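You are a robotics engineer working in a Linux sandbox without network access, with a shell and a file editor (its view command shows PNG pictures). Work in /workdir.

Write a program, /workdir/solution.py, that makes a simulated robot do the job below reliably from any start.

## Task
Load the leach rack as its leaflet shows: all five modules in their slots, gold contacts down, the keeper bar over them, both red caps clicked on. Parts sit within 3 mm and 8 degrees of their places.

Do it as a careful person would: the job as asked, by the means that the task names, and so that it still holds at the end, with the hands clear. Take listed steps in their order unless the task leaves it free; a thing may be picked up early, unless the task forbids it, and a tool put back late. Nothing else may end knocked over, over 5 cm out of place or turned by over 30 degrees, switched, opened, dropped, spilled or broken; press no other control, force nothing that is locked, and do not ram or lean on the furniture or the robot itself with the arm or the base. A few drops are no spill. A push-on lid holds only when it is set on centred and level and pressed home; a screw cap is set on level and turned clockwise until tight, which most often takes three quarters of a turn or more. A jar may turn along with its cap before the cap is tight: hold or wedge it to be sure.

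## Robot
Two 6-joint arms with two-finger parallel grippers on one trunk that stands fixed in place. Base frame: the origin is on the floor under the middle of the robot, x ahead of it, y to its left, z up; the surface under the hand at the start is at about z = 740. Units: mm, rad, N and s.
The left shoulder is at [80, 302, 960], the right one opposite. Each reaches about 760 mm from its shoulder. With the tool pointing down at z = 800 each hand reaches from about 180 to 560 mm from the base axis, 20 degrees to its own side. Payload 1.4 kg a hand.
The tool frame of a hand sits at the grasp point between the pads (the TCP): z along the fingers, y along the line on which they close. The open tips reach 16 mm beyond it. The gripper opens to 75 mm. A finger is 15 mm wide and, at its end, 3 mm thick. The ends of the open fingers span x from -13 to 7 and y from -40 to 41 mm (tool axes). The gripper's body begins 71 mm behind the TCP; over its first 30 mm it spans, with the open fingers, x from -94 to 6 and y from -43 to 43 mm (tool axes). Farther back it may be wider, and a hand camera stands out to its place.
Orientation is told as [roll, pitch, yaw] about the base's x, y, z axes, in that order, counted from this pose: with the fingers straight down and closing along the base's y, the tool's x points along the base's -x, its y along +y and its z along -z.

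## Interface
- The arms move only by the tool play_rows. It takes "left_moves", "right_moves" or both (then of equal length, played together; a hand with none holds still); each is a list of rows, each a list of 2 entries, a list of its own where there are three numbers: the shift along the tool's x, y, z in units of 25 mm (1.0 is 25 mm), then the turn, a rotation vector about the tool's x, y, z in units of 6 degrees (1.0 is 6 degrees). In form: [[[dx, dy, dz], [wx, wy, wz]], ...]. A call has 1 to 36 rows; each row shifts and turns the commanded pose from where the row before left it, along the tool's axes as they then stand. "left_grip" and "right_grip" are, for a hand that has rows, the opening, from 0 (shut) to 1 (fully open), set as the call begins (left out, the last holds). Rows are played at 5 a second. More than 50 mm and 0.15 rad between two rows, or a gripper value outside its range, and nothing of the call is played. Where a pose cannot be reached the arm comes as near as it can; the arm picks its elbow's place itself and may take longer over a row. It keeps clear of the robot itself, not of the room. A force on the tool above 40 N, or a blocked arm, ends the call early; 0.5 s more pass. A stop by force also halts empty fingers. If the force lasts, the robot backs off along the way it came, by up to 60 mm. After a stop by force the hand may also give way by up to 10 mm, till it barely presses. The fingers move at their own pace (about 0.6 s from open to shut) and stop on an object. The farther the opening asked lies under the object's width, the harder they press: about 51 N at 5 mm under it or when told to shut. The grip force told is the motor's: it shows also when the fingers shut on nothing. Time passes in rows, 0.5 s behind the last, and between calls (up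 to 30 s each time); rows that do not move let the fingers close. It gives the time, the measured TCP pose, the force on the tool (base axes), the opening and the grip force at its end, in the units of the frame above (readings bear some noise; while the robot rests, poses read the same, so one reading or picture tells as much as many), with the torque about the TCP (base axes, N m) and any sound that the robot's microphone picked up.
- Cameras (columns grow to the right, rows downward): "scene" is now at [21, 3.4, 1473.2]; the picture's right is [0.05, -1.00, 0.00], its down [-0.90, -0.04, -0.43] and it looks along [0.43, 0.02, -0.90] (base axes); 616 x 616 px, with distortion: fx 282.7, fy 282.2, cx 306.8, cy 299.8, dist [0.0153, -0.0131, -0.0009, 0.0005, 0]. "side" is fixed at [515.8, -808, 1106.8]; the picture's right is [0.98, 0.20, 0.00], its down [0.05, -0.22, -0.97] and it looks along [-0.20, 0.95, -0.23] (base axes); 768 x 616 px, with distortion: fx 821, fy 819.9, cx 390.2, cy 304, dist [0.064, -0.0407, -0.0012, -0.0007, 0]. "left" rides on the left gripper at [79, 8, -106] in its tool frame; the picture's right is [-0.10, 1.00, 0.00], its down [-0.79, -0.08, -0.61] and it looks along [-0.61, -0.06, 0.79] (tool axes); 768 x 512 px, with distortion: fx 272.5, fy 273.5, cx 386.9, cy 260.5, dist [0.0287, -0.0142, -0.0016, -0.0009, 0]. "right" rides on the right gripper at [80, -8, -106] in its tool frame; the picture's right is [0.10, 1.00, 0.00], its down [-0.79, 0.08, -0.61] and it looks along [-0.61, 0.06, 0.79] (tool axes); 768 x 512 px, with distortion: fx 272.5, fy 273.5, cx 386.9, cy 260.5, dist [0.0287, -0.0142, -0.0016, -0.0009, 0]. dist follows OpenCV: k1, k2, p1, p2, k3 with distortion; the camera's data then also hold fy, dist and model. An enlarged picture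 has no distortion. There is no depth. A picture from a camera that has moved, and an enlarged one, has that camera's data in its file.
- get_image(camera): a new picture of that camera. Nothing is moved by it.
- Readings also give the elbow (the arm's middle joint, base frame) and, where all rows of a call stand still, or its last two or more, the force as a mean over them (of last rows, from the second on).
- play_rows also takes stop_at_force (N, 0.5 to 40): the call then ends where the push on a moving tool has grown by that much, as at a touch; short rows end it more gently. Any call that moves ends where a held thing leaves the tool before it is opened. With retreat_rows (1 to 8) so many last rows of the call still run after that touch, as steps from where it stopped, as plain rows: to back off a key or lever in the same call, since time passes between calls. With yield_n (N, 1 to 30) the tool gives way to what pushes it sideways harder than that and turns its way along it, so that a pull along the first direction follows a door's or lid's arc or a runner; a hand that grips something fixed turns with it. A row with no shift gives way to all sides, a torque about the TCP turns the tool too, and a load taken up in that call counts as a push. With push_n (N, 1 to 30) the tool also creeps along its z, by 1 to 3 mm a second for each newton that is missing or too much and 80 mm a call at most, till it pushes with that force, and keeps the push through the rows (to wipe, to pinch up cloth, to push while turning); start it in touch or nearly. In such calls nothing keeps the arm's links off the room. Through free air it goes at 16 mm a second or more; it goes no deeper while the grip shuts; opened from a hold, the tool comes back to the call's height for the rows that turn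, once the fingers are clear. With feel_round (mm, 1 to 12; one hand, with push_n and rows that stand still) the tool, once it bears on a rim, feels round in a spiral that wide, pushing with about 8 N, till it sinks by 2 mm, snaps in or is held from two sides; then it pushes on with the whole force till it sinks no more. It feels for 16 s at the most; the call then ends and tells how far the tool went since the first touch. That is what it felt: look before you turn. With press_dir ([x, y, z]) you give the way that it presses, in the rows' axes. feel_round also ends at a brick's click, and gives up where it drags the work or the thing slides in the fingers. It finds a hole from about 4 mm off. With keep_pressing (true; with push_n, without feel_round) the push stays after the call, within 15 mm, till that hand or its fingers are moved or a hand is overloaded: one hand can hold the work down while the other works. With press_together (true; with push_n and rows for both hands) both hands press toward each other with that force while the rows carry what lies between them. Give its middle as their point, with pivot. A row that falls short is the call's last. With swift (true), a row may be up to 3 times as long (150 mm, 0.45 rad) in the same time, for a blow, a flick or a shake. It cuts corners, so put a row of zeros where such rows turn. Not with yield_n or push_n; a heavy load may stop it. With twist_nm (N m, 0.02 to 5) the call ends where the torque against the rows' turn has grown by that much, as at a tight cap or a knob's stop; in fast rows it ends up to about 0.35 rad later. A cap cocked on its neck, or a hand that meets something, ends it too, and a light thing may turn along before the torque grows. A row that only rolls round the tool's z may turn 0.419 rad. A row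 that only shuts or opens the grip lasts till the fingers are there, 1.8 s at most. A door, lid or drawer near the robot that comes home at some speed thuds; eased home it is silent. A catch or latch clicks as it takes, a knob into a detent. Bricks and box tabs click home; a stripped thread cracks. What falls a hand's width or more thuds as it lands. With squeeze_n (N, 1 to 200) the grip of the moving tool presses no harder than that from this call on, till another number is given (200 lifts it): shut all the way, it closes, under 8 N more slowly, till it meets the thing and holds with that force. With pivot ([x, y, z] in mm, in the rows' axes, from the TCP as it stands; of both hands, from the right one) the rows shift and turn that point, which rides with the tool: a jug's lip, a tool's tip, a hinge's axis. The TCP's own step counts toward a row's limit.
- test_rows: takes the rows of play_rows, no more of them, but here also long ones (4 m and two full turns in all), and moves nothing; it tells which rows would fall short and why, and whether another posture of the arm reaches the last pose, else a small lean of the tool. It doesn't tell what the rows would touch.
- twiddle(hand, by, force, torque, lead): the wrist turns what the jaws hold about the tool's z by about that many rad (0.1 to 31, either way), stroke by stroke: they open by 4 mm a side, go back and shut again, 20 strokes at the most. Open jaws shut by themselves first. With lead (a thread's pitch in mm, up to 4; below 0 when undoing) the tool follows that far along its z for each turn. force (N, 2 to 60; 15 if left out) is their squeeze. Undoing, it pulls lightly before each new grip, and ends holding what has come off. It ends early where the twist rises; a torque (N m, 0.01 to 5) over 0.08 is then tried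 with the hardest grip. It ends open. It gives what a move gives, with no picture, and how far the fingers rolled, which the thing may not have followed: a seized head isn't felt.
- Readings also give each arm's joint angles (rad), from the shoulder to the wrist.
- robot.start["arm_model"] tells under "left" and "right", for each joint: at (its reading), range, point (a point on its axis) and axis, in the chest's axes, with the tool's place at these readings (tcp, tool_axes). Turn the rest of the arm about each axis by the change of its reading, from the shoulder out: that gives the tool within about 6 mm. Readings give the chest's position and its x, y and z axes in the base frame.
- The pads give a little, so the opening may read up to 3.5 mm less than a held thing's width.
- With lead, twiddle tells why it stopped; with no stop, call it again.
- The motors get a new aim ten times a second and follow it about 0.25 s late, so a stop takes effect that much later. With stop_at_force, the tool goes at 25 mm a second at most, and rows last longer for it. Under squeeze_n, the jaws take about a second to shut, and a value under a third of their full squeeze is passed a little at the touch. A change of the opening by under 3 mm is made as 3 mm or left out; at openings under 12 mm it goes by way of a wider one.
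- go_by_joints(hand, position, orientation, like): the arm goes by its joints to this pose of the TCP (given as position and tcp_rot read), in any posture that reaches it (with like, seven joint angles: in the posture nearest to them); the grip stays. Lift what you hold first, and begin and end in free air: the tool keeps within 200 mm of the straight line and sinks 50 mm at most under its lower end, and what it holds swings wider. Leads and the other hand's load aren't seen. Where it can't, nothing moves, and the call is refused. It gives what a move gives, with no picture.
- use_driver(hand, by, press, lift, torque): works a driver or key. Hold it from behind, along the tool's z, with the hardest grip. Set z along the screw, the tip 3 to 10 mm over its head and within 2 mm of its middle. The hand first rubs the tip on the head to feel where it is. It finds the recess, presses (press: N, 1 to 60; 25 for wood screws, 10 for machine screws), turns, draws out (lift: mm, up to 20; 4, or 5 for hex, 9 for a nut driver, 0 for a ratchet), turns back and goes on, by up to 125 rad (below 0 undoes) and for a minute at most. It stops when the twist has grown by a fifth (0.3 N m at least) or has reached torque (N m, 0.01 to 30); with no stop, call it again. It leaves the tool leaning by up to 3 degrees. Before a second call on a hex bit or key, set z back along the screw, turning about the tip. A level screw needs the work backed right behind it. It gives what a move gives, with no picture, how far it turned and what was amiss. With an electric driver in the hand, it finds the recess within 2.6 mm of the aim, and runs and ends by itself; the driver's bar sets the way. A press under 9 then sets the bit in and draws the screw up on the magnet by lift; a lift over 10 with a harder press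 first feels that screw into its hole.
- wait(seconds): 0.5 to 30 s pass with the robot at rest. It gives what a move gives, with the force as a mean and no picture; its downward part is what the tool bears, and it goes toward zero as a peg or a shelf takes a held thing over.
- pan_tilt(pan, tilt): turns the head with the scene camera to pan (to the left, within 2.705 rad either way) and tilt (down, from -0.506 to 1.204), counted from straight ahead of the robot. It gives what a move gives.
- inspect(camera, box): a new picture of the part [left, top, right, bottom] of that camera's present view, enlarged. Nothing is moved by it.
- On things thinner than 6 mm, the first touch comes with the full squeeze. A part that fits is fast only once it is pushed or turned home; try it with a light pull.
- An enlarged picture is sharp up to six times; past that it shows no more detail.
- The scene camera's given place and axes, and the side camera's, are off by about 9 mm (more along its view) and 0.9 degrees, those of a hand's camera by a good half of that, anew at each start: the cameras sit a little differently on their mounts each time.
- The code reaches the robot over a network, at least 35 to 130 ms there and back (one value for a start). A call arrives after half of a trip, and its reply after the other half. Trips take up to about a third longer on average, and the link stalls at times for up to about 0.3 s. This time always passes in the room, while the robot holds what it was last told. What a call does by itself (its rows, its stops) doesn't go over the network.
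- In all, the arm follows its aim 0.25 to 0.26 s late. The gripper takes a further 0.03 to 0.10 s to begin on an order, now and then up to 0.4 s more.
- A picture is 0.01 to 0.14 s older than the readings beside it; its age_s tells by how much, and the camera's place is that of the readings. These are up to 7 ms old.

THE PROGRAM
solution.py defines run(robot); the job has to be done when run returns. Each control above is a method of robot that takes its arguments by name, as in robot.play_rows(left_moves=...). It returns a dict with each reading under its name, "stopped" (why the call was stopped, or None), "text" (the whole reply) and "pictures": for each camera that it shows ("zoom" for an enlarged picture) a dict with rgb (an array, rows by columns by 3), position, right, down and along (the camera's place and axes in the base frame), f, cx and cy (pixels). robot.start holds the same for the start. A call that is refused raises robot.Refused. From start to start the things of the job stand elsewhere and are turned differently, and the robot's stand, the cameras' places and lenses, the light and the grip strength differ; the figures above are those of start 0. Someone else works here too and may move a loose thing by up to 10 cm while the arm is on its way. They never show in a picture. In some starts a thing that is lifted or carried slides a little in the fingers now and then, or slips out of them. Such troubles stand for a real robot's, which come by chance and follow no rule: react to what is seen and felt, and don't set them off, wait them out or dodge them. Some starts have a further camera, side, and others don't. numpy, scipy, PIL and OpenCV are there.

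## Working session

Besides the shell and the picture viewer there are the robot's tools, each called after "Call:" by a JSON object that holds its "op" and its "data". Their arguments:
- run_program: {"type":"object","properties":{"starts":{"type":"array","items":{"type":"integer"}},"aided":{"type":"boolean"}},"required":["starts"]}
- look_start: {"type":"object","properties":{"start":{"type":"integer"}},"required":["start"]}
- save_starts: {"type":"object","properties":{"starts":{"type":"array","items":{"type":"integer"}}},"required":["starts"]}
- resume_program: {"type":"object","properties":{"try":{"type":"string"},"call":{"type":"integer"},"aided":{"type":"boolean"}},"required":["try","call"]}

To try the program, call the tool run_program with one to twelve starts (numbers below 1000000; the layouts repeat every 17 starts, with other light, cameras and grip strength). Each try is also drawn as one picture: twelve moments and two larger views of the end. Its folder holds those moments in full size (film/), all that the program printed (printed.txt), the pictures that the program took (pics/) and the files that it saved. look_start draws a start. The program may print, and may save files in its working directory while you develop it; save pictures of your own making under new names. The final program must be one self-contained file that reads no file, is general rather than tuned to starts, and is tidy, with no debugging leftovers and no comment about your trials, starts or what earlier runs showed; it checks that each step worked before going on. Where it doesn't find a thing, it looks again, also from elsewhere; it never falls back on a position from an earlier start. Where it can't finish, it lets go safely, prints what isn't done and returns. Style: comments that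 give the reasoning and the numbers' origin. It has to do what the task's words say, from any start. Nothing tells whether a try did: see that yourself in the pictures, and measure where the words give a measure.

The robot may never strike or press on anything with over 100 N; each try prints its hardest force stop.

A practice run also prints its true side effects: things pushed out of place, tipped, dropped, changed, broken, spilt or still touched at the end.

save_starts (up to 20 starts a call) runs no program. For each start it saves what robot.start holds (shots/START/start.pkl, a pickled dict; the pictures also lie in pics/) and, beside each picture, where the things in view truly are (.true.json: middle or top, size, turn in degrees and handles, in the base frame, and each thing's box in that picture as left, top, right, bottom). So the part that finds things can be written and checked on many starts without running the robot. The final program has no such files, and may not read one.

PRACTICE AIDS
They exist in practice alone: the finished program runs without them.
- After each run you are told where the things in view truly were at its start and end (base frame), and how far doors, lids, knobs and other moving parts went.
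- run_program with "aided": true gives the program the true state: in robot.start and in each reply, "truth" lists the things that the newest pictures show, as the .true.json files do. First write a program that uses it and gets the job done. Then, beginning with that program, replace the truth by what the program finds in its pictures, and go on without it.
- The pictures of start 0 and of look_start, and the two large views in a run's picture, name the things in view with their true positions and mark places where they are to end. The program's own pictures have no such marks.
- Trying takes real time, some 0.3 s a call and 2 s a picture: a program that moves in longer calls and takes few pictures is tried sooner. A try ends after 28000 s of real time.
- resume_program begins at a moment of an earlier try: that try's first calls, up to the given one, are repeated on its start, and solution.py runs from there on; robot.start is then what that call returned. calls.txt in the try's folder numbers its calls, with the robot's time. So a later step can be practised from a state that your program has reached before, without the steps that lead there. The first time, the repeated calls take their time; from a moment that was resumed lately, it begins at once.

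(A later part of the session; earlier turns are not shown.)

View /workdir/v/s309.png

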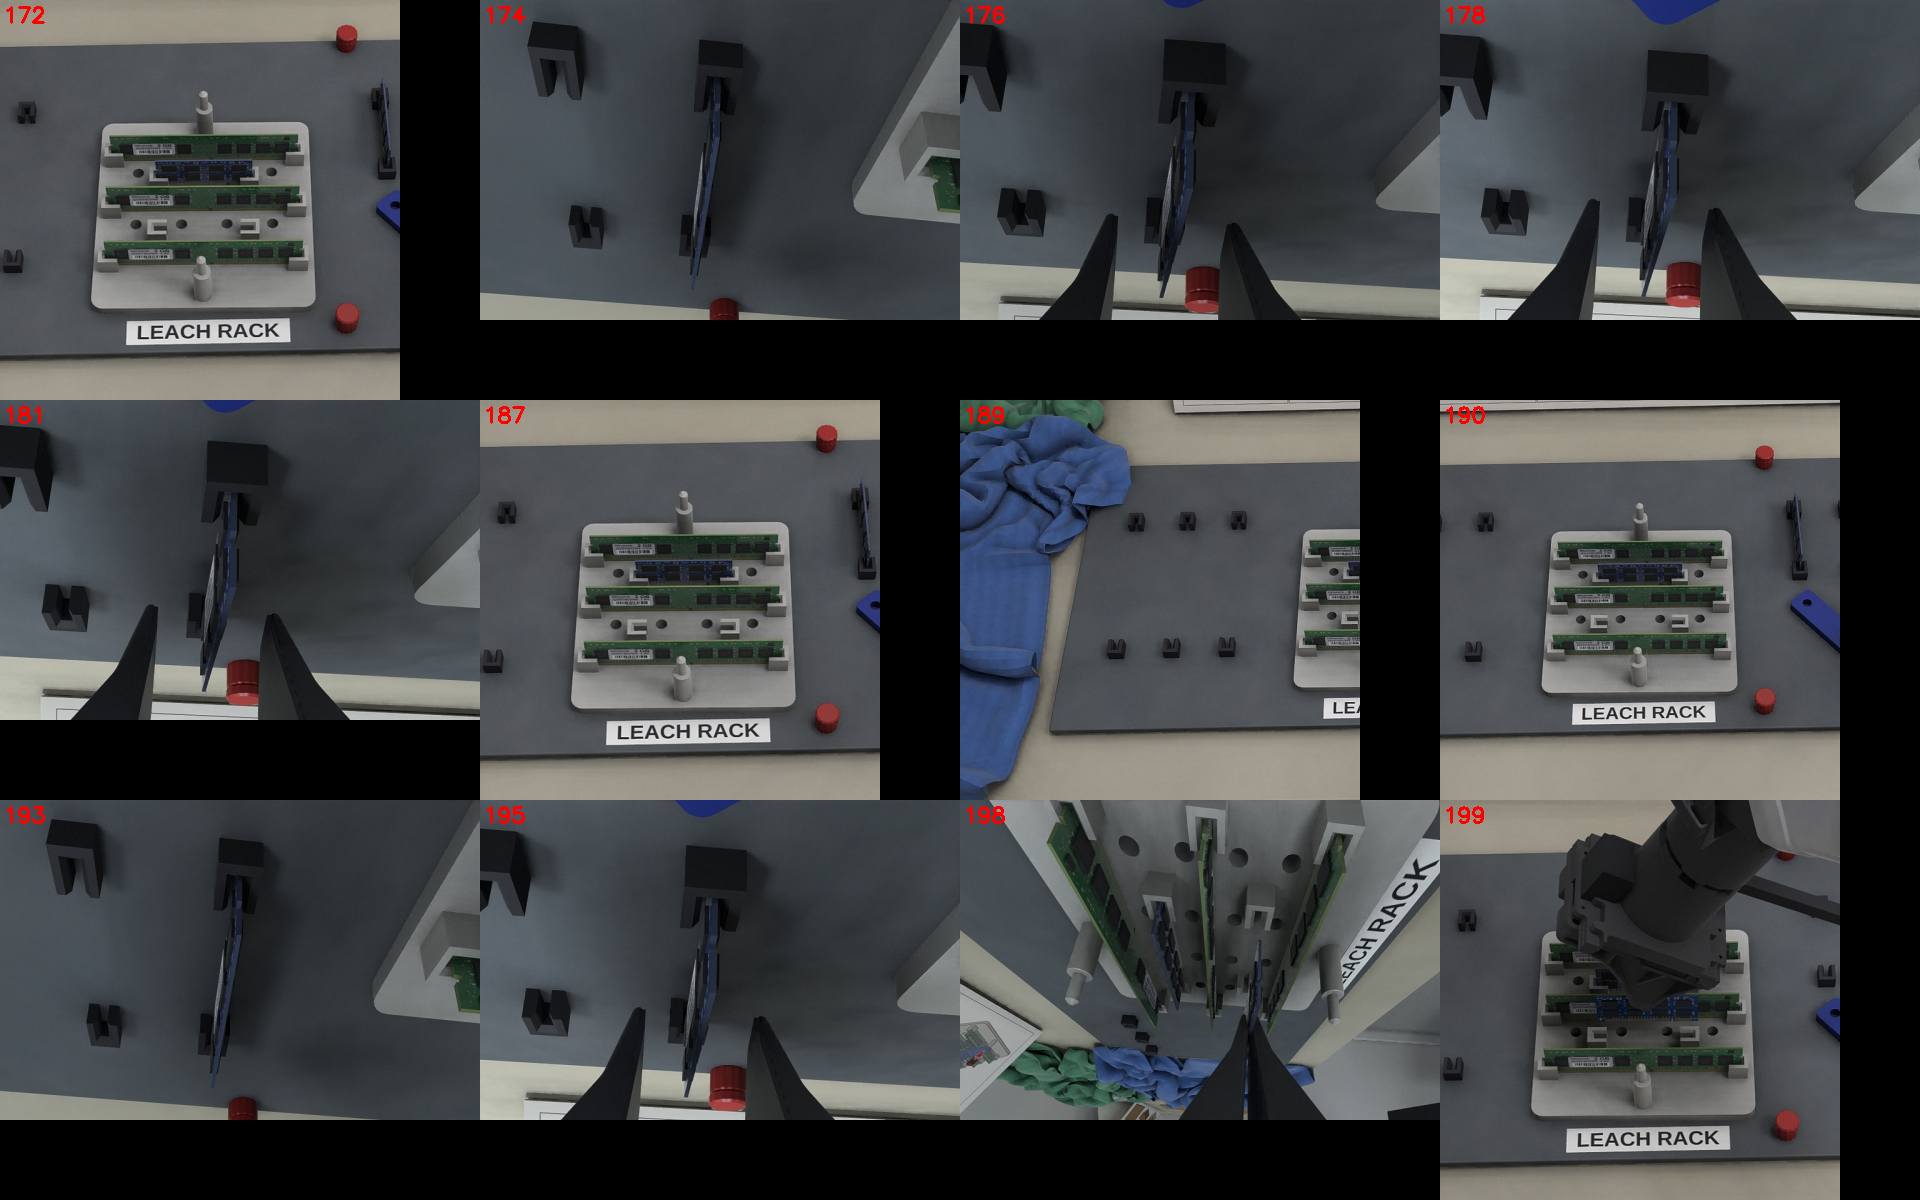

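Call:
{"op": "run_program", "data": {"starts": [412,413,414,415,416,417,418,419,420,421,422,423], "aided": false}}

```text
start 412: the program ran to its end; ended at 391 s after 225 calls; force stops 0; side effects: none; picture: runs/031_start412/film.png
truly, at the start (base frame, mm): scrap module middle [440.0, 155.0, 764.0], turned 0.0 degrees; laptop scrap module middle [480.0, -110.0, 763.0], turned 0.0 degrees; scrap module middle [440.0, 200.0, 764.0], turned 0.0 degrees; laptop scrap module middle [480.0, -155.0, 763.0], turned 0.0 degrees; scrap module middle [440.0, 245.0, 764.0], turned 0.0 degrees; keeper bar middle [440.0, -208.0, 762.0], turned 86.0 degrees; post cap middle [402.0, -157.0, 756.0], turned 174.0 degrees; post cap middle [308.0, -21.0, 756.0], turned 44.0 degrees; folded scrub top middle [459.0, -424.0, 769.0], turned -89.0 degrees; folded scrub top middle [476.0, -419.0, 749.0], turned -91.0 degrees; blue scrub top middle [470.0, 485.0, 758.0], its own corners (two of the hem, then the upper outer ends) [[387.0, 681.0, 742.0], [254.0, 330.0, 741.0], [563.0, 264.0, 741.0], [531.0, 763.0, 747.0]], the middle of its top edge [585.0, 485.0, 752.0], 38% lying open; rack kit board middle [440.0, 20.0, 749.0], turned -90.0 degrees; leach rack middle [470.0, 20.0, 776.0], turned -90.0 degrees
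truly, at the end (base frame, mm): scrap module middle [515.0, 19.0, 771.0], turned -90.0 degrees; laptop scrap module middle [493.0, 20.0, 771.0], turned 90.0 degrees; scrap module middle [471.0, 20.0, 771.0], turned -90.0 degrees; laptop scrap module middle [449.0, 19.0, 771.0], turned 90.0 degrees; scrap module middle [426.0, 20.0, 771.0], turned -90.0 degrees; keeper bar middle [471.0, 19.0, 801.0], turned 90.0 degrees; post cap middle [402.0, 20.0, 804.0], turned 122.0 degrees; post cap middle [538.0, 20.0, 804.0], turned 152.0 degrees; folded scrub top middle [459.0, -424.0, 769.0], turned -89.0 degrees; folded scrub top middle [476.0, -419.0, 749.0], turned -91.0 degrees; blue scrub top middle [470.0, 485.0, 758.0], its own corners (two of the hem, then the upper outer ends) [[387.0, 681.0, 742.0], [254.0, 330.0, 741.0], [562.0, 263.0, 740.0], [531.0, 763.0, 747.0]], the middle of its top edge [585.0, 485.0, 752.0], 38% lying open
The rack is loaded: five modules, the keeper bar and both caps.

start 413: the program ran to its end; ended at 368 s after 202 calls; force stops 0; side effects: none; picture: runs/031_start413/film.png
truly, at the start (base frame, mm): scrap module middle [490.0, 55.0, 764.0], turned 0.0 degrees; laptop scrap module middle [530.0, -210.0, 763.0], turned 0.0 degrees; scrap module middle [490.0, 100.0, 764.0], turned 0.0 degrees; laptop scrap module middle [530.0, -255.0, 763.0], turned 0.0 degrees; scrap module middle [490.0, 145.0, 764.0], turned 0.0 degrees; keeper bar middle [520.0, -312.0, 762.0], turned -90.0 degrees; post cap middle [361.0, -302.0, 756.0], turned -145.0 degrees; post cap middle [414.0, -37.0, 757.0], turned 154.0 degrees; folded scrub top middle [509.0, -524.0, 769.0], turned -89.0 degrees; folded scrub top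 middle [526.0, -519.0, 749.0], turned -91.0 degrees; rack kit board middle [490.0, -80.0, 749.0], turned -90.0 degrees; leach rack middle [520.0, -80.0, 776.0], turned -90.0 degrees; blue scrub top middle [520.0, 385.0, 758.0], its own corners (two of the hem, then the upper outer ends) [[437.0, 581.0, 742.0], [304.0, 230.0, 741.0], [613.0, 164.0, 741.0], [581.0, 663.0, 747.0]], the middle of its top edge [635.0, 385.0, 752.0], 38% lying open
truly, at the end (base frame, mm): scrap module middle [564.0, -81.0, 771.0], turned 90.0 degrees; laptop scrap module middle [498.0, -80.0, 771.0], turned 90.0 degrees; scrap module middle [520.0, -80.0, 771.0], turned 90.0 degrees; laptop scrap module middle [542.0, -81.0, 771.0], turned 90.0 degrees; scrap module middle [476.0, -80.0, 771.0], turned -90.0 degrees; keeper bar middle [521.0, -80.0, 801.0], turned -90.0 degrees; post cap middle [452.0, -80.0, 804.0], turned 173.0 degrees; post cap middle [588.0, -80.0, 804.0], turned -175.0 degrees; blue scrub top middle [520.0, 385.0, 758.0], its own corners (two of the hem, then the upper outer ends) [[437.0, 581.0, 742.0], [304.0, 230.0, 741.0], [612.0, 163.0, 740.0], [581.0, 663.0, 747.0]], the middle of its top edge [635.0, 385.0, 752.0], 38% lying open; folded scrub top middle [509.0, -524.0, 769.0], turned -89.0 degrees; folded scrub top middle [526.0, -519.0, 749.0], turned -91.0 degrees
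The rack is loaded: five modules, the keeper bar and both caps.

start 414: the program ran to its end; ended at 331 s after 196 calls; force stops 0; side effects: none; picture: runs/031_start414/film.png
truly, at the start (base frame, mm): scrap module middle [390.0, 55.0, 764.0], turned 0.0 degrees; laptop scrap module middle [430.0, -210.0, 763.0], turned 0.0 degrees; scrap module middle [390.0, 100.0, 764.0], turned 0.0 degrees; laptop scrap module middle [430.0, -255.0, 763.0], turned 0.0 degrees; scrap module middle [390.0, 145.0, 764.0], turned 0.0 degrees; keeper bar middle [420.0, -312.0, 762.0], turned -90.0 degrees; post cap middle [307.0, -83.0, 756.0], turned -99.0 degrees; post cap middle [492.0, 23.0, 757.0], turned 171.0 degrees; rack kit board middle [390.0, -80.0, 749.0], turned -90.0 degrees; leach rack middle [420.0, -80.0, 776.0], turned -90.0 degrees; blue scrub top middle [420.0, 385.0, 758.0], its own corners (two of the hem, then the upper outer ends) [[337.0, 581.0, 742.0], [204.0, 230.0, 741.0], [513.0, 164.0, 741.0], [481.0, 663.0, 747.0]], the middle of its top edge [535.0, 385.0, 752.0], 38% lying open; leach rack leaflet middle [691.0, -43.0, 873.0], turned -91.0 degrees; green scrub top middle [667.0, 404.0, 757.0], its own corners (two of the hem, then the upper outer ends) [[889.0, 212.0, 742.0], [825.0, 588.0, 742.0], [562.0, 677.0, 747.0], [575.0, 200.0, 744.0]], the middle of its top edge [552.0, 414.0, 742.0], 37% lying open
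truly, at the end (base frame, mm): scrap module middle [464.0, -81.0, 772.0], turned 90.0 degrees; laptop scrap module middle [442.0, -81.0, 772.0], turned 90.0 degrees; scrap module middle [420.0, -81.0, 772.0], turned 90.0 degrees; laptop scrap module middle [398.0, -81.0, 772.0], turned 90.0 degrees; scrap module middle [376.0, -80.0, 772.0], turned -90.0 degrees; keeper bar middle [421.0, -80.0, 802.0], turned -90.0 degrees; post cap middle [488.0, -80.0, 804.0], turned -110.0 degrees; post cap middle [352.0, -80.0, 804.0], turned 169.0 degrees; folded scrub top middle [409.0, -524.0, 769.0], turned -89.0 degrees; folded scrub top middle [426.0, -519.0, 749.0], turned -91.0 degrees; blue scrub top middle [420.0, 385.0, 758.0], its own corners (two of the hem, then the upper outer ends) [[337.0, 581.0, 742.0], [204.0, 230.0, 741.0], [513.0, 164.0, 740.0], [481.0, 663.0, 747.0]], the middle of its top edge [535.0, 385.0, 752.0], 38% lying open; rack kit board middle [390.0, -80.0, 750.0], turned -90.0 degrees; leach rack middle [420.0, -80.0, 777.0], turned -90.0 degrees
The rack is loaded: five modules, the keeper bar and both caps.

start 415: the program ran to its end; ended at 354 s after 204 calls; force stops 0; side effects: none; picture: runs/031_start415/film.png
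truly, at the start (base frame, mm): scrap module middle [390.0, 55.0, 764.0], turned 0.0 degrees; laptop scrap module middle [430.0, -210.0, 763.0], turned 0.0 degrees; scrap module middle [390.0, 100.0, 764.0], turned 0.0 degrees; laptop scrap module middle [430.0, -255.0, 763.0], turned 0.0 degrees; scrap module middle [390.0, 145.0, 764.0], turned 0.0 degrees; keeper bar middle [420.0, -312.0, 762.0], turned -90.0 degrees; post cap middle [512.0, 20.0, 757.0], turned 178.0 degrees; post cap middle [305.0, 2.0, 757.0], turned 110.0 degrees; blue scrub top middle [420.0, 385.0, 758.0], its own corners (two of the hem, then the upper outer ends) [[337.0, 581.0, 742.0], [204.0, 230.0, 741.0], [513.0, 164.0, 741.0], [481.0, 663.0, 747.0]], the middle of its top edge [535.0, 386.0, 752.0], 38% lying open; rack kit board middle [390.0, -80.0, 749.0], turned -90.0 degrees; leach rack middle [420.0, -80.0, 776.0], turned -90.0 degrees; leach rack leaflet middle [641.0, -69.0, 873.0], turned -89.0 degrees; green scrub top middle [667.0, 405.0, 757.0], its own corners (two of the hem, then the upper outer ends) [[889.0, 212.0, 742.0], [825.0, 589.0, 742.0], [561.0, 678.0, 747.0], [575.0, 201.0, 744.0]], the middle of its top edge [552.0, 415.0, 742.0], 37% lying open
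truly, at the end (base frame, mm): scrap module middle [464.0, -81.0, 772.0], turned 90.0 degrees; laptop scrap module middle [442.0, -81.0, 772.0], turned 90.0 degrees; scrap module middle [420.0, -81.0, 772.0], turned -90.0 degrees; laptop scrap module middle [398.0, -81.0, 772.0], turned 90.0 degrees; scrap module middle [376.0, -80.0, 772.0], turned -90.0 degrees; keeper bar middle [420.0, -81.0, 802.0], turned -90.0 degrees; post cap middle [352.0, -80.0, 804.0], turned 175.0 degrees; post cap middle [488.0, -80.0, 804.0], turned 109.0 degrees; blue scrub top middle [420.0, 385.0, 758.0], its own corners (two of the hem, then the upper outer ends) [[337.0, 581.0, 742.0], [204.0, 230.0, 741.0], [512.0, 164.0, 740.0], [481.0, 663.0, 747.0]], the middle of its top edge [535.0, 386.0, 752.0], 38% lying open; folded scrub top middle [409.0, -524.0, 769.0], turned -89.0 degrees; folded scrub top middle [426.0, -519.0, 749.0], turned -91.0 degrees; green scrub top middle [667.0, 405.0, 757.0], its own corners (two of the hem, then the upper outer ends) [[889.0, 212.0, 742.0], [825.0, 589.0, 742.0], [561.0, 678.0, 747.0], [575.0, 201.0, 744.0]], the middle of its top edge [552.0, 415.0, 742.0], 37% lying open; rack kit board middle [390.0, -80.0, 750.0], turned -90.0 degrees; leach rack middle [420.0, -80.0, 777.0], turned -90.0 degrees
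The rack is loaded: five modules, the keeper bar and both caps.

start 416: the program ran to its end; ended at 754 s after 446 calls; force stops 0; side effects: none; picture: runs/031_start416/film.png
truly, at the start (base frame, mm): scrap module middle [440.0, 205.0, 764.0], turned 0.0 degrees; laptop scrap module middle [480.0, -60.0, 763.0], turned 0.0 degrees; scrap module middle [440.0, 250.0, 764.0], turned 0.0 degrees; laptop scrap module middle [480.0, -105.0, 763.0], turned 0.0 degrees; scrap module middle [440.0, 295.0, 764.0], turned 0.0 degrees; keeper bar middle [303.0, 108.0, 762.0], turned -139.0 degrees; post cap middle [539.0, 208.0, 757.0], turned 136.0 degrees; post cap middle [565.0, -58.0, 756.0], turned 44.0 degrees; folded scrub top middle [459.0, -374.0, 769.0], turned -89.0 degrees; folded scrub top middle [476.0, -369.0, 749.0], turned -91.0 degrees; rack kit board middle [440.0, 70.0, 749.0], turned -90.0 degrees; leach rack middle [470.0, 70.0, 776.0], turned -90.0 degrees; blue scrub top middle [470.0, 535.0, 758.0], its own corners (two of the hem, then the upper outer ends) [[387.0, 731.0, 742.0], [254.0, 380.0, 741.0], [563.0, 314.0, 741.0], [531.0, 813.0, 747.0]], the middle of its top edge [585.0, 535.0, 752.0], 38% lying open
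truly, at the end (base frame, mm): scrap module middle [514.0, 70.0, 771.0], turned -90.0 degrees; laptop scrap module middle [492.0, 71.0, 771.0], turned -90.0 degrees; scrap module middle [470.0, 70.0, 771.0], turned -90.0 degrees; laptop scrap module middle [448.0, 70.0, 771.0], turned 90.0 degrees; scrap module middle [426.0, 70.0, 771.0], turned -90.0 degrees; keeper bar middle [303.0, 108.0, 762.0], turned -139.0 degrees; post cap middle [539.0, 208.0, 757.0], turned 136.0 degrees; post cap middle [565.0, -58.0, 756.0], turned 44.0 degrees; folded scrub top middle [459.0, -374.0, 769.0], turned -89.0 degrees; blue scrub top middle [470.0, 535.0, 758.0], its own corners (two of the hem, then the upper outer ends) [[387.0, 731.0, 742.0], [254.0, 380.0, 741.0], [562.0, 314.0, 740.0], [531.0, 813.0, 747.0]], the middle of its top edge [585.0, 535.0, 752.0], 38% lying open; folded scrub top middle [476.0, -369.0, 749.0], turned -91.0 degrees
Trying again: the short module is not where it was.
Trying again: no keeper bar is to be seen.
Trying again: no keeper bar is to be seen.
Trying again: no keeper bar is to be seen.
Trying again: no keeper bar is to be seen.
Trying again: no keeper bar is to be seen.
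Trying again: no keeper bar is to be seen.
Trying again: no keeper bar is to be seen.
Not finished: no keeper bar is to be seen. Not in place: 1 x keeper bar, 2 x cap

start 417: the program ran to its end; ended at 407 s after 244 calls; force stops 0; side effects: none; picture: runs/031_start417/film.png
truly, at the start (base frame, mm): scrap module middle [440.0, 155.0, 764.0], turned 0.0 degrees; laptop scrap module middle [480.0, -110.0, 763.0], turned 0.0 degrees; scrap module middle [440.0, 200.0, 764.0], turned 0.0 degrees; laptop scrap module middle [480.0, -155.0, 763.0], turned 0.0 degrees; scrap module middle [440.0, 245.0, 764.0], turned 0.0 degrees; keeper bar middle [470.0, -212.0, 762.0], turned -90.0 degrees; post cap middle [346.0, 58.0, 757.0], turned 59.0 degrees; post cap middle [359.0, 8.0, 756.0], turned -62.0 degrees; rack kit board middle [440.0, 20.0, 749.0], turned -90.0 degrees; leach rack middle [470.0, 20.0, 776.0], turned -90.0 degrees; blue scrub top middle [470.0, 485.0, 758.0], its own corners (two of the hem, then the upper outer ends) [[387.0, 681.0, 742.0], [254.0, 330.0, 741.0], [563.0, 264.0, 741.0], [531.0, 763.0, 747.0]], the middle of its top edge [585.0, 485.0, 752.0], 38% lying open
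truly, at the end (base frame, mm): scrap module middle [514.0, 20.0, 772.0], turned -90.0 degrees; laptop scrap module middle [492.0, 19.0, 772.0], turned 90.0 degrees; scrap module middle [470.0, 19.0, 772.0], turned -90.0 degrees; laptop scrap module middle [448.0, 19.0, 772.0], turned 90.0 degrees; scrap module middle [426.0, 20.0, 772.0], turned -90.0 degrees; keeper bar middle [470.0, 19.0, 802.0], turned -90.0 degrees; post cap middle [402.0, 20.0, 804.0], turned 117.0 degrees; post cap middle [538.0, 20.0, 804.0], turned -94.0 degrees; folded scrub top middle [459.0, -424.0, 769.0], turned -89.0 degrees; blue scrub top middle [470.0, 485.0, 758.0], its own corners (two of the hem, then the upper outer ends) [[387.0, 681.0, 742.0], [254.0, 330.0, 741.0], [562.0, 263.0, 740.0], [531.0, 763.0, 747.0]], the middle of its top edge [585.0, 485.0, 752.0], 38% lying open; folded scrub top middle [476.0, -419.0, 749.0], turned -91.0 degrees
The rack is loaded: five modules, the keeper bar and both caps.

start 418: the program ran to its end; ended at 369 s after 203 calls; force stops 0; side effects: none; picture: runs/031_start418/film.png
truly, at the start (base frame, mm): scrap module middle [440.0, 105.0, 764.0], turned 0.0 degrees; laptop scrap module middle [480.0, -160.0, 763.0], turned 0.0 degrees; scrap module middle [440.0, 150.0, 764.0], turned 0.0 degrees; laptop scrap module middle [480.0, -205.0, 763.0], turned 0.0 degrees; scrap module middle [440.0, 195.0, 764.0], turned 0.0 degrees; keeper bar middle [492.0, -263.0, 762.0], turned 99.0 degrees; post cap middle [354.0, -85.0, 756.0], turned -126.0 degrees; post cap middle [362.0, -148.0, 756.0], turned -117.0 degrees; folded scrub top middle [459.0, -474.0, 769.0], turned -89.0 degrees; folded scrub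 top middle [476.0, -469.0, 749.0], turned -91.0 degrees; rack kit board middle [440.0, -30.0, 749.0], turned -90.0 degrees; leach rack middle [470.0, -30.0, 776.0], turned -90.0 degrees; blue scrub top middle [470.0, 435.0, 758.0], its own corners (two of the hem, then the upper outer ends) [[387.0, 631.0, 742.0], [254.0, 280.0, 741.0], [563.0, 214.0, 741.0], [531.0, 713.0, 747.0]], the middle of its top edge [585.0, 435.0, 752.0], 38% lying open
truly, at the end (base frame, mm): scrap module middle [514.0, -31.0, 771.0], turned 90.0 degrees; laptop scrap module middle [492.0, -31.0, 771.0], turned 90.0 degrees; scrap module middle [470.0, -31.0, 771.0], turned -90.0 degrees; laptop scrap module middle [448.0, -31.0, 771.0], turned 90.0 degrees; scrap module middle [426.0, -31.0, 771.0], turned -90.0 degrees; keeper bar middle [470.0, -31.0, 801.0], turned 90.0 degrees; post cap middle [538.0, -30.0, 804.0], turned -65.0 degrees; post cap middle [402.0, -30.0, 804.0], turned -177.0 degrees; folded scrub top middle [459.0, -474.0, 769.0], turned -89.0 degrees; blue scrub top middle [470.0, 435.0, 758.0], its own corners (two of the hem, then the upper outer ends) [[387.0, 631.0, 742.0], [254.0, 280.0, 741.0], [561.0, 213.0, 740.0], [531.0, 713.0, 747.0]], the middle of its top edge [585.0, 435.0, 752.0], 38% lying open; folded scrub top middle [476.0, -469.0, 749.0], turned -91.0 degrees
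The rack is loaded: five modules, the keeper bar and both caps.

start 419: the program ran to its end; ended at 406 s after 238 calls; force stops 0; side effects: none; picture: runs/031_start419/film.png
truly, at the start (base frame, mm): scrap module middle [490.0, 105.0, 764.0], turned 0.0 degrees; laptop scrap module middle [530.0, -160.0, 763.0], turned 0.0 degrees; scrap module middle [490.0, 150.0, 764.0], turned 0.0 degrees; laptop scrap module middle [530.0, -205.0, 763.0], turned 0.0 degrees; scrap module middle [490.0, 195.0, 764.0], turned 0.0 degrees; keeper bar middle [356.0, -128.0, 762.0], turned 15.0 degrees; post cap middle [457.0, -200.0, 756.0], turned 125.0 degrees; post cap middle [340.0, -261.0, 748.0], turned -123.0 degrees; folded scrub top middle [509.0, -474.0, 769.0], turned -89.0 degrees; rack kit board middle [490.0, -30.0, 749.0], turned -90.0 degrees; leach rack middle [520.0, -30.0, 776.0], turned -90.0 degrees; folded scrub top middle [526.0, -469.0, 749.0], turned -91.0 degrees; blue scrub top middle [520.0, 435.0, 758.0], its own corners (two of the hem, then the upper outer ends) [[437.0, 631.0, 742.0], [304.0, 280.0, 741.0], [612.0, 214.0, 741.0], [581.0, 713.0, 747.0]], the middle of its top edge [635.0, 436.0, 752.0], 38% lying open
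truly, at the end (base frame, mm): scrap module middle [531.0, -32.0, 771.0], turned -90.0 degrees; laptop scrap module middle [466.0, -32.0, 771.0], turned 90.0 degrees; scrap module middle [487.0, -33.0, 771.0], turned -90.0 degrees; laptop scrap module middle [510.0, -33.0, 771.0], turned 90.0 degrees; scrap module middle [444.0, -33.0, 771.0], turned -90.0 degrees; keeper bar middle [487.0, -33.0, 801.0], turned -90.0 degrees; post cap middle [555.0, -32.0, 804.0], turned 52.0 degrees; post cap middle [419.0, -32.0, 804.0], turned -72.0 degrees; folded scrub top middle [509.0, -474.0, 769.0], turned -89.0 degrees; blue scrub top middle [520.0, 435.0, 758.0], its own corners (two of the hem, then the upper outer ends) [[437.0, 631.0, 742.0], [304.0, 280.0, 741.0], [612.0, 214.0, 740.0], [581.0, 713.0, 747.0]], the middle of its top edge [635.0, 436.0, 752.0], 38% lying open; folded scrub top middle [526.0, -469.0, 749.0], turned -91.0 degrees
The rack is loaded: five modules, the keeper bar and both caps.

start 420: the program ran to its end; ended at 365 s after 218 calls; force stops 0; side effects: none; picture: runs/031_start420/film.png
truly, at the start (base frame, mm): scrap module middle [440.0, 205.0, 764.0], turned 0.0 degrees; laptop scrap module middle [480.0, -60.0, 763.0], turned 0.0 degrees; scrap module middle [440.0, 250.0, 764.0], turned 0.0 degrees; laptop scrap module middle [480.0, -105.0, 763.0], turned 0.0 degrees; scrap module middle [440.0, 295.0, 764.0], turned 0.0 degrees; keeper bar middle [306.0, -59.0, 762.0], turned 175.0 degrees; post cap middle [558.0, -102.0, 756.0], turned 65.0 degrees; post cap middle [525.0, -153.0, 756.0], turned 80.0 degrees; folded scrub top middle [459.0, -374.0, 769.0], turned -89.0 degrees; folded scrub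 top middle [476.0, -369.0, 749.0], turned -91.0 degrees; rack kit board middle [440.0, 70.0, 749.0], turned -90.0 degrees; leach rack middle [470.0, 70.0, 776.0], turned -90.0 degrees; blue scrub top middle [470.0, 535.0, 758.0], its own corners (two of the hem, then the upper outer ends) [[387.0, 731.0, 742.0], [254.0, 380.0, 741.0], [562.0, 314.0, 741.0], [531.0, 813.0, 747.0]], the middle of its top edge [585.0, 536.0, 752.0], 38% lying open
truly, at the end (base frame, mm): scrap module middle [515.0, 70.0, 772.0], turned -90.0 degrees; laptop scrap module middle [492.0, 71.0, 772.0], turned -90.0 degrees; scrap module middle [470.0, 70.0, 772.0], turned -90.0 degrees; laptop scrap module middle [449.0, 70.0, 772.0], turned 90.0 degrees; scrap module middle [426.0, 70.0, 772.0], turned -90.0 degrees; keeper bar middle [471.0, 70.0, 802.0], turned -90.0 degrees; post cap middle [538.0, 70.0, 804.0], turned 71.0 degrees; post cap middle [402.0, 70.0, 804.0], turned 86.0 degrees; folded scrub top middle [459.0, -374.0, 769.0], turned -89.0 degrees; folded scrub top middle [476.0, -369.0, 749.0], turned -91.0 degrees; blue scrub top middle [470.0, 535.0, 758.0], its own corners (two of the hem, then the upper outer ends) [[387.0, 731.0, 742.0], [254.0, 380.0, 741.0], [562.0, 314.0, 740.0], [531.0, 813.0, 747.0]], the middle of its top edge [585.0, 536.0, 752.0], 38% lying open
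The rack is loaded: five modules, the keeper bar and both caps.

start 421: the program ran to its end; ended at 398 s after 222 calls; force stops 0; side effects: none; picture: runs/031_start421/film.png
truly, at the start (base frame, mm): scrap module middle [390.0, 105.0, 764.0], turned 0.0 degrees; laptop scrap module middle [430.0, -160.0, 763.0], turned 0.0 degrees; scrap module middle [390.0, 150.0, 764.0], turned 0.0 degrees; laptop scrap module middle [430.0, -205.0, 763.0], turned 0.0 degrees; scrap module middle [390.0, 195.0, 764.0], turned 0.0 degrees; keeper bar middle [420.0, -262.0, 762.0], turned -90.0 degrees; post cap middle [286.0, -151.0, 756.0], turned -66.0 degrees; post cap middle [237.0, -111.0, 748.0], turned 97.0 degrees; rack kit board middle [390.0, -30.0, 749.0], turned -90.0 degrees; leach rack middle [420.0, -30.0, 776.0], turned -90.0 degrees; leach rack leaflet middle [661.0, -12.0, 873.0], turned -89.0 degrees; blue scrub top middle [420.0, 435.0, 758.0], its own corners (two of the hem, then the upper outer ends) [[337.0, 631.0, 742.0], [204.0, 280.0, 741.0], [513.0, 214.0, 741.0], [481.0, 713.0, 747.0]], the middle of its top edge [535.0, 436.0, 752.0], 38% lying open; folded scrub top middle [409.0, -474.0, 769.0], turned -89.0 degrees; folded scrub top middle [426.0, -469.0, 749.0], turned -91.0 degrees
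truly, at the end (base frame, mm): scrap module middle [464.0, -30.0, 771.0], turned 90.0 degrees; laptop scrap module middle [442.0, -30.0, 771.0], turned 90.0 degrees; scrap module middle [420.0, -30.0, 771.0], turned -90.0 degrees; laptop scrap module middle [398.0, -31.0, 771.0], turned 90.0 degrees; scrap module middle [376.0, -31.0, 771.0], turned -90.0 degrees; keeper bar middle [420.0, -30.0, 801.0], turned -90.0 degrees; post cap middle [488.0, -30.0, 804.0], turned 14.0 degrees; post cap middle [352.0, -30.0, 804.0], turned 109.0 degrees; folded scrub top middle [409.0, -474.0, 769.0], turned -89.0 degrees; folded scrub top middle [426.0, -469.0, 749.0], turned -91.0 degrees; blue scrub top middle [420.0, 435.0, 758.0], its own corners (two of the hem, then the upper outer ends) [[337.0, 631.0, 742.0], [204.0, 280.0, 741.0], [512.0, 214.0, 740.0], [481.0, 713.0, 747.0]], the middle of its top edge [535.0, 436.0, 752.0], 38% lying open
Trying again: the cap is not where it was.
The rack is loaded: five modules, the keeper bar and both caps.

start 422: the program ran to its end; ended at 364 s after 205 calls; force stops 0; side effects: none; picture: runs/031_start422/film.png
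truly, at the start (base frame, mm): scrap module middle [440.0, 5.0, 764.0], turned 0.0 degrees; laptop scrap module middle [480.0, -260.0, 763.0], turned 0.0 degrees; scrap module middle [440.0, 50.0, 764.0], turned 0.0 degrees; laptop scrap module middle [480.0, -305.0, 763.0], turned 0.0 degrees; scrap module middle [440.0, 95.0, 764.0], turned 0.0 degrees; keeper bar middle [470.0, -362.0, 762.0], turned -90.0 degrees; post cap middle [329.0, 43.0, 757.0], turned -137.0 degrees; post cap middle [551.0, -309.0, 756.0], turned -28.0 degrees; rack kit board middle [440.0, -130.0, 749.0], turned -90.0 degrees; leach rack middle [470.0, -130.0, 776.0], turned -90.0 degrees; blue scrub top middle [470.0, 335.0, 758.0], its own corners (two of the hem, then the upper outer ends) [[387.0, 531.0, 742.0], [254.0, 180.0, 741.0], [563.0, 114.0, 741.0], [531.0, 613.0, 747.0]], the middle of its top edge [585.0, 335.0, 752.0], 38% lying open; leach rack leaflet middle [696.0, -132.0, 873.0], turned -92.0 degrees
truly, at the end (base frame, mm): scrap module middle [514.0, -131.0, 772.0], turned 90.0 degrees; laptop scrap module middle [448.0, -131.0, 772.0], turned 90.0 degrees; scrap module middle [470.0, -131.0, 772.0], turned 90.0 degrees; laptop scrap module middle [492.0, -131.0, 772.0], turned 90.0 degrees; scrap module middle [426.0, -130.0, 772.0], turned 90.0 degrees; keeper bar middle [470.0, -131.0, 802.0], turned -90.0 degrees; post cap middle [538.0, -130.0, 804.0], turned 158.0 degrees; post cap middle [402.0, -130.0, 804.0], turned 10.0 degrees; folded scrub top middle [459.0, -574.0, 769.0], turned -89.0 degrees; blue scrub top middle [470.0, 335.0, 758.0], its own corners (two of the hem, then the upper outer ends) [[387.0, 531.0, 742.0], [254.0, 180.0, 741.0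], [562.0, 114.0, 740.0], [531.0, 613.0, 747.0]], the middle of its top edge [585.0, 335.0, 752.0], 38% lying open; folded scrub top middle [476.0, -569.0, 749.0], turned -91.0 degrees; rack kit board middle [440.0, -130.0, 750.0], turned -90.0 degrees; leach rack middle [470.0, -130.0, 777.0], turned -90.0 degrees
The rack is loaded: five modules, the keeper bar and both caps.

start 423: the program ran to its end; ended at 391 s after 247 calls; force stops 0; side effects: none; picture: runs/031_start423/film.png
truly, at the start (base frame, mm): scrap module middle [440.0, 205.0, 764.0], turned 0.0 degrees; laptop scrap module middle [480.0, -60.0, 763.0], turned 0.0 degrees; scrap module middle [440.0, 250.0, 764.0], turned 0.0 degrees; laptop scrap module middle [480.0, -105.0, 763.0], turned 0.0 degrees; scrap module middle [440.0, 295.0, 764.0], turned 0.0 degrees; keeper bar middle [470.0, -162.0, 762.0], turned -90.0 degrees; post cap middle [412.0, -41.0, 756.0], turned -77.0 degrees; post cap middle [350.0, 1.0, 756.0], turned -84.0 degrees; folded scrub top middle [459.0, -374.0, 769.0], turned -89.0 degrees; folded scrub top middle [476.0, -369.0, 749.0], turned -91.0 degrees; rack kit board middle [440.0, 70.0, 749.0], turned -90.0 degrees; leach rack middle [470.0, 70.0, 776.0], turned -90.0 degrees; blue scrub top middle [470.0, 535.0, 758.0], its own corners (two of the hem, then the upper outer ends) [[387.0, 731.0, 742.0], [254.0, 380.0, 741.0], [563.0, 314.0, 741.0], [531.0, 813.0, 747.0]], the middle of its top edge [585.0, 535.0, 752.0], 38% lying open
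truly, at the end (base frame, mm): scrap module middle [514.0, 70.0, 771.0], turned -90.0 degrees; laptop scrap module middle [492.0, 70.0, 771.0], turned -90.0 degrees; scrap module middle [470.0, 70.0, 771.0], turned -90.0 degrees; laptop scrap module middle [448.0, 70.0, 771.0], turned 90.0 degrees; scrap module middle [426.0, 70.0, 771.0], turned -90.0 degrees; keeper bar middle [470.0, 70.0, 801.0], turned -90.0 degrees; post cap middle [402.0, 70.0, 804.0], turned -67.0 degrees; post cap middle [538.0, 70.0, 804.0], turned -140.0 degrees; folded scrub top middle [459.0, -374.0, 769.0], turned -89.0 degrees; blue scrub top middle [470.0, 535.0, 758.0], its own corners (two of the hem, then the upper outer ends) [[387.0, 731.0, 742.0], [254.0, 380.0, 741.0], [562.0, 314.0, 740.0], [531.0, 813.0, 747.0]], the middle of its top edge [585.0, 535.0, 752.0], 38% lying open; folded scrub top middle [476.0, -369.0, 749.0], turned -91.0 degrees
The rack is loaded: five modules, the keeper bar and both caps.
```

```bash
cd /workdir && ls runs/031_start416/pics | grep png | head -130 | tr '\n' ' '; python - <<'E'
import cv2,numpy as np,glob,json
d='runs/031_start416/pics/'
fs=sorted(glob.glob(d+'*_zoom.png'))[:12]
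ims=[]
for f in fs:
    im=cv2.imread(f);h,w=im.shape[:2];s=min(480/w,480/h);im=cv2.resize(im,None,fx=s,fy=s,interpolation=cv2.INTER_AREA)
    c=np.zeros((480,480,3),np.uint8);c[:im.shape[0],:im.shape[1]]=im;cv2.putText(c,f[-12:-9],(3,22),0,.7,(0,0,255),2);ims.append(c)
cv2.imwrite('v/s416.png',np.vstack([np.hstack(ims[i:i+4]) for i in (0,4)]))
E
```

```text
000_left.png 000_right.png 000_scene.png 000_side.png 005_scene.png 006_zoom.png 007_zoom.png 010_left.png 012_left.png 015_left.png 017_left.png 020_left.png 023_left.png 028_right.png 031_right.png 033_right.png 036_right.png 039_right.png 042_zoom.png 043_zoom.png 044_zoom.png 045_zoom.png 046_zoom.png 047_zoom.png 048_zoom.png 049_zoom.png 050_zoom.png 051_zoom.png 052_zoom.png 053_zoom.png 054_zoom.png 056_zoom.png 058_right.png 061_right.png 063_right.png 066_right.png 070_left.png 073_left.png 075_left.png 078_left.png 082_zoom.png 084_zoom.png 086_zoom.png 090_zoom.png 091_zoom.png 093_zoom.png 094_zoom.png 096_zoom.png 097_zoom.png 100_zoom.png 101_zoom.png 103_zoom.png 104_zoom.png 106_zoom.png 107_zoom.png 110_zoom.png 111_zoom.png 117_zoom.png 119_zoom.png 121_zoom.png 126_zoom.png 127_zoom.png 129_zoom.png 130_zoom.png 132_zoom.png 133_zoom.png 139_zoom.png 141_zoom.png 144_zoom.png 147_zoom.png 148_zoom.png 151_zoom.png 152_zoom.png 154_zoom.png 155_zoom.png 161_zoom.png 163_zoom.png 165_zoom.png 168_zoom.png 171_zoom.png 172_zoom.png 174_zoom.png 175_zoom.png 178_zoom.png 179_zoom.png 184_zoom.png 187_zoom.png 189_zoom.png 190_zoom.png 191_zoom.png 192_zoom.png 193_zoom.png 194_zoom.png 195_zoom.png 196_zoom.png 197_zoom.png 198_zoom.png 199_zoom.png 200_zoom.png 202_right.png 205_right.png 207_right.png 209_right.png 213_left.png 215_left.png 217_left.png 220_left.png 223_zoom.png 225_zoom.png 229_zoom.png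 230_zoom.png 232_zoom.png 233_zoom.png 235_zoom.png 236_zoom.png 241_zoom.png 242_zoom.png 243_zoom.png 244_zoom.png 246_zoom.png 247_zoom.png 248_zoom.png 249_zoom.png 250_zoom.png 251_zoom.png 252_zoom.png 253_zoom.png 255_right.png 257_right.png 259_right.png 
```

View /workdir/v/s416.png

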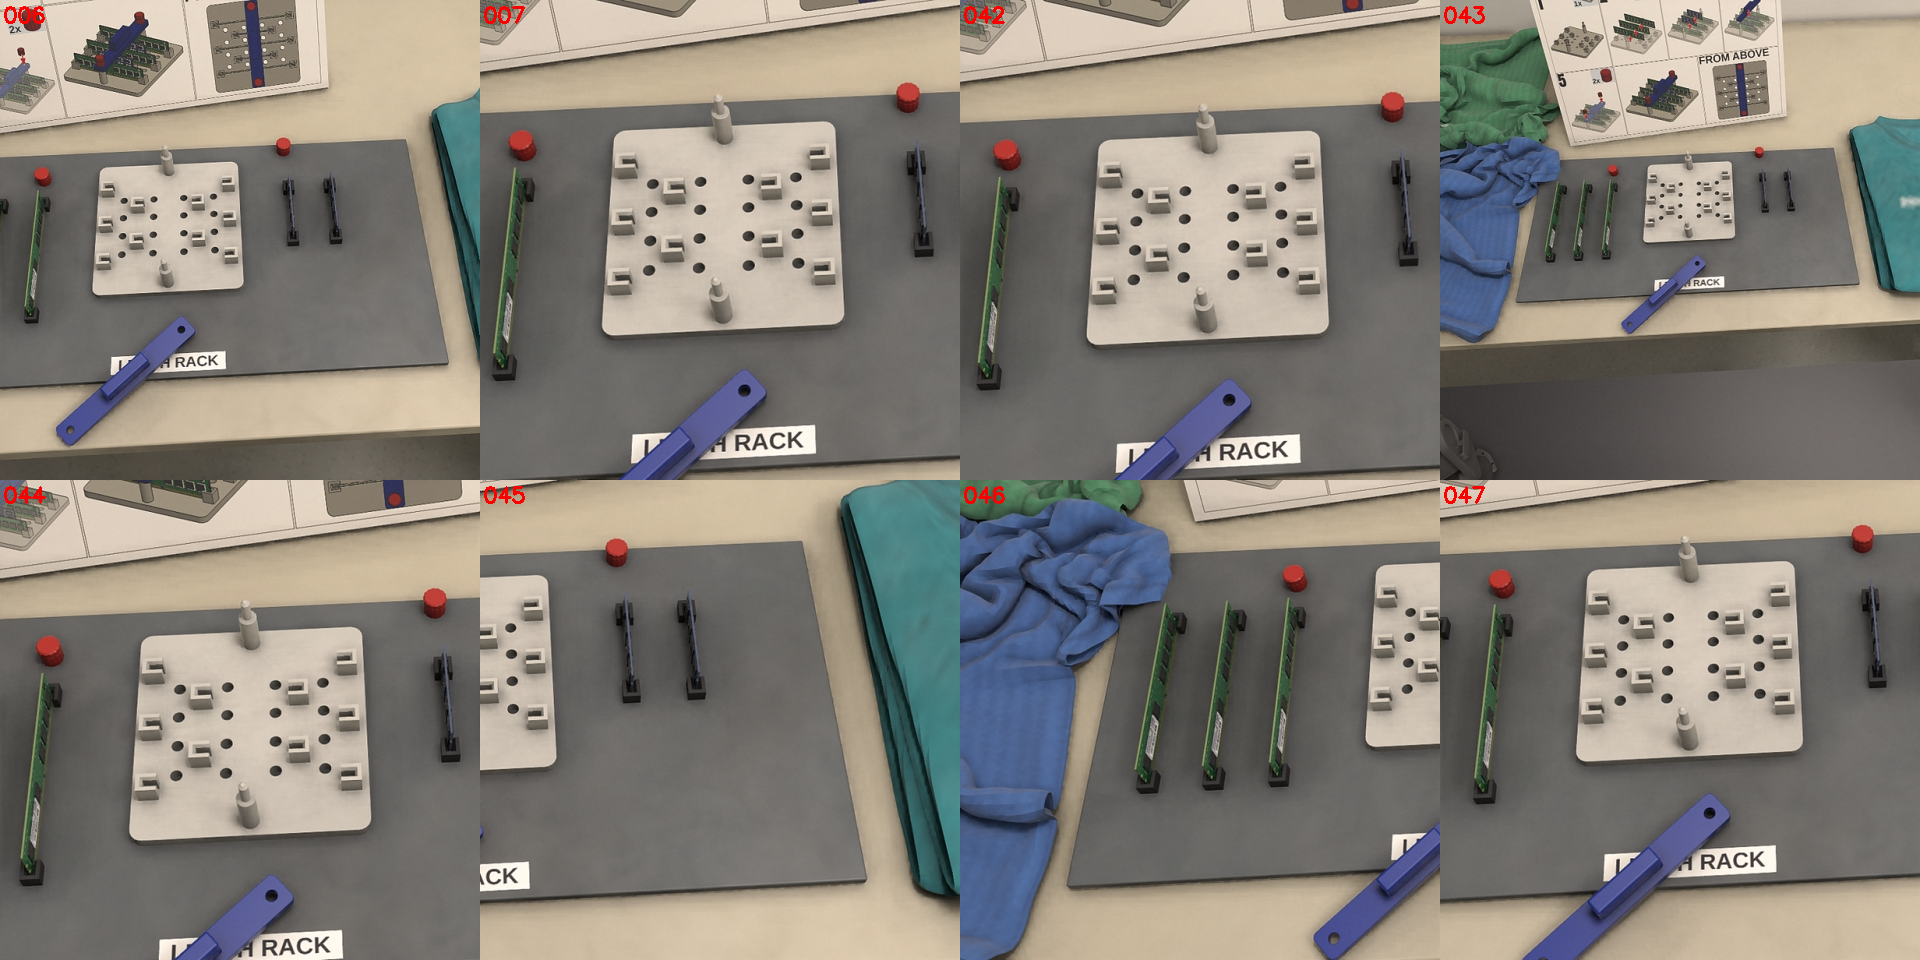

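```bash
cd /workdir && python - <<'E'
import cv2,numpy as np,glob,json
d='runs/031_start416/pics/'
fs=[d+x+'.png' for x in '048_zoom 049_zoom 050_zoom 051_zoom 052_zoom 053_zoom 054_zoom 056_zoom 061_right 070_left 073_left 187_zoom'.split()]
ims=[]
for f in fs:
    im=cv2.imread(f);h,w=im.shape[:2];s=min(440/w,440/h);im=cv2.resize(im,None,fx=s,fy=s,interpolation=cv2.INTER_AREA)
    c=np.zeros((440,440,3),np.uint8);c[:im.shape[0],:im.shape[1]]=im;cv2.putText(c,f.split('/')[-1][:3],(3,22),0,.7,(0,0,255),2);ims.append(c)
cv2.imwrite('v/s416.png',np.vstack([np.hstack(ims[i:i+4]) for i in (0,4,8)]))
E
cat runs/031_start416/pics/049_zoom.json; cat dv2.py; cat src/z_dev.py; cat mk.sh final.sh
```

```text
{"position": [29.9, -3.9, 1481.4], "right": [-0.0504, -0.9987, 0.0], "down": [-0.8446, 0.0426, -0.5337], "along": [0.533, -0.0269, -0.8457], "f": 1401.9, "cx": 665.4, "cy": -1.1, "age_s": 0.035}import pickle,glob,sys,cv2,numpy as np
from mont import mont
np.set_printoptions(suppress=True,precision=3,linewidth=170)
def rdir(n=None,k=0):
    return sorted(glob.glob('runs/*'))[-1] if n is None else (sorted(glob.glob(f'runs/{n:03d}_*'))[k] if k<=0 else f'runs/{n:03d}_start{k}')
def load(n=None,k=0): return pickle.load(open(rdir(n,k)+'/log.pkl','rb'))
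def bgr(p):
    if 'pic' in p: p=p['pic']
    return np.ascontiguousarray(p['rgb'][:,:,::-1])
def allpics(D): return [(i+1,n,kw,list(r['pictures'].values())[0]) for i,(n,kw,r) in enumerate(D['calls']) if n in('get_image','inspect')]
from core import *
def draw(view,items,k=1,crop=None):
    im=cv2.resize(np.ascontiguousarray(view.rgb[:,:,::-1]).astype(np.uint8),None,fx=k,fy=k,interpolation=cv2.INTER_CUBIC);U=[]
    for shape,pose,others,col in items:
        P=shape.outline(view,pose,others)[0] if others is not None else shape.wire
        for u in view.pixels(apply(pose,P)):
            if np.abs(u).max()<5000: cv2.circle(im,tuple((((u+.5)*k-.5)*16).astype(int)),14,col,-1,cv2.LINE_AA,4)
    if crop is not None: im=im[int(crop[1]*k):int(crop[3]*k),int(crop[0]*k):int(crop[2]*k)]
    return im
def dg(v): return np.r_[v[:3],v[3:]/DEG].round(2)
RK={0:(420,70),1:(520,-80),5:(520,-80),2:(470,-30),10:(470,-30),3:(570,20),4:(470,20),9:(470,20),6:(420,-80),7:(420,-80),8:(470,70),12:(470,70),15:(470,70),11:(520,-30),13:(420,-30),14:(470,-130),16:(420,20)}
def ld(n,s): return pickle.load(open(f'runs/{n:03d}_start{s}/log.pkl','rb'))
def nt(D,t): return [n for n in D['notes'] if n['tag']==t]

# ---- dev logging
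import pickle as _pk, traceback as _tb
np.set_printoptions(suppress=True, precision=3, linewidth=170)
NOTES = []
LIMIT = globals().get('LIMIT', [1300])
SAID = []
def say(*a): SAID.append(' '.join(map(str, a)))
_print = print
def print(*a): say(*a); _print(*a)
def dg(v): return '[' + ' '.join('%.1f' % a for a in np.r_[v[:3], v[3:] / DEG]) + ']'
def note(tag, **kw):
    if 'view' in kw: kw['pose'] = kw.pop('view').pose; kw['pic'] = list(_Rec.log[-1][2]['pictures'].values())[0]
    NOTES.append(dict(tag=tag, call=len(_Rec.log), **kw))
class _Rec:
    log = []
    def __init__(s, r): s._r = r; s.start = r.start; s.Refused = r.Refused; s.truth = r.start.get('truth')
    def __getattr__(s, n):
        f = getattr(s._r, n)
        def g(**kw):
            if len(_Rec.log) >= LIMIT[0]: raise SystemError('call limit')
            r = f(**kw); _Rec.log.append((n, kw, dict(r)))
            if len(_Rec.log) > 650: _Rec.log[-1][2].pop('pictures', None)
            if r.get('truth'): s.truth = r['truth']
            if r.get('stopped'): print('  [stopped]', len(_Rec.log), n, r['stopped'])
            for l in r.get('text', '').splitlines():
                if l.startswith('heard'): (say if 'snap' in l else print)('  [%d %s]' % (len(_Rec.log), l))
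            return r
        return g
_fit = Fit.__init__
def _logged(self, shape, prior, prior_doubt, views, others=(), start=None, **kw):
    _fit(self, shape, prior, prior_doubt, views, others, start, **kw)
    NOTES.append(dict(tag='fit', call=len(_Rec.log), shape=shape.name, prior=prior, start=start, prior_doubt=prior_doubt, pose=self.pose, share=self.share,
                      views=[(v.call, v.pose.copy()) for v in views], points=[shape.outline(v, self.pose, others)[0] for v in views]))
Fit.__init__ = _logged
_ap = Arm.approach
def _approach(self, goal, *a, **kw):
    lag = {k: v.copy() for k, v in self.lag.items()}
    _ap(self, goal, *a, **kw)
    NOTES.append(dict(tag='approach', call=len(_Rec.log), side=self.side, end=self.wanted.copy(), aim=self.aim.copy(), motors=self.motors.copy(), sides=self.sides.copy(), lag=lag, offsets=self.offsets.copy(),
                      J=self.chain.jacobian(self.wanted + self.offsets)[1], lead=self.line(self.wanted, Z * 30, 1)[0] - self.wanted))
Arm.approach = _approach
_view = View.__init__
def _v(self, *a): _view(self, *a); self.call = len(_Rec.log)
View.__init__ = _v
np.set_printoptions(legacy='1.25')
_run = run
def run(robot):
    try: _run(_Rec(robot))
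    except Exception: print(_tb.format_exc()[-330:])
    open('said.txt', 'w').write('\n'.join(SAID) + '\n')
    _pk.dump(dict(start=robot.start, calls=_Rec.log, notes=NOTES), open('log.pkl', 'wb'))
cd /workdir; cat src/a_base.py src/b_view.py src/b2_shape.py src/c_arm.py src/d_job.py > core.py; cat core.py $1 src/z_dev.py > solution.py; python -c "import solution"
cd /workdir; cat src/a_base.py src/b_view.py src/b2_shape.py src/c_arm.py src/d_job.py | grep -v "say(" > final.py; python -c "import final"
```

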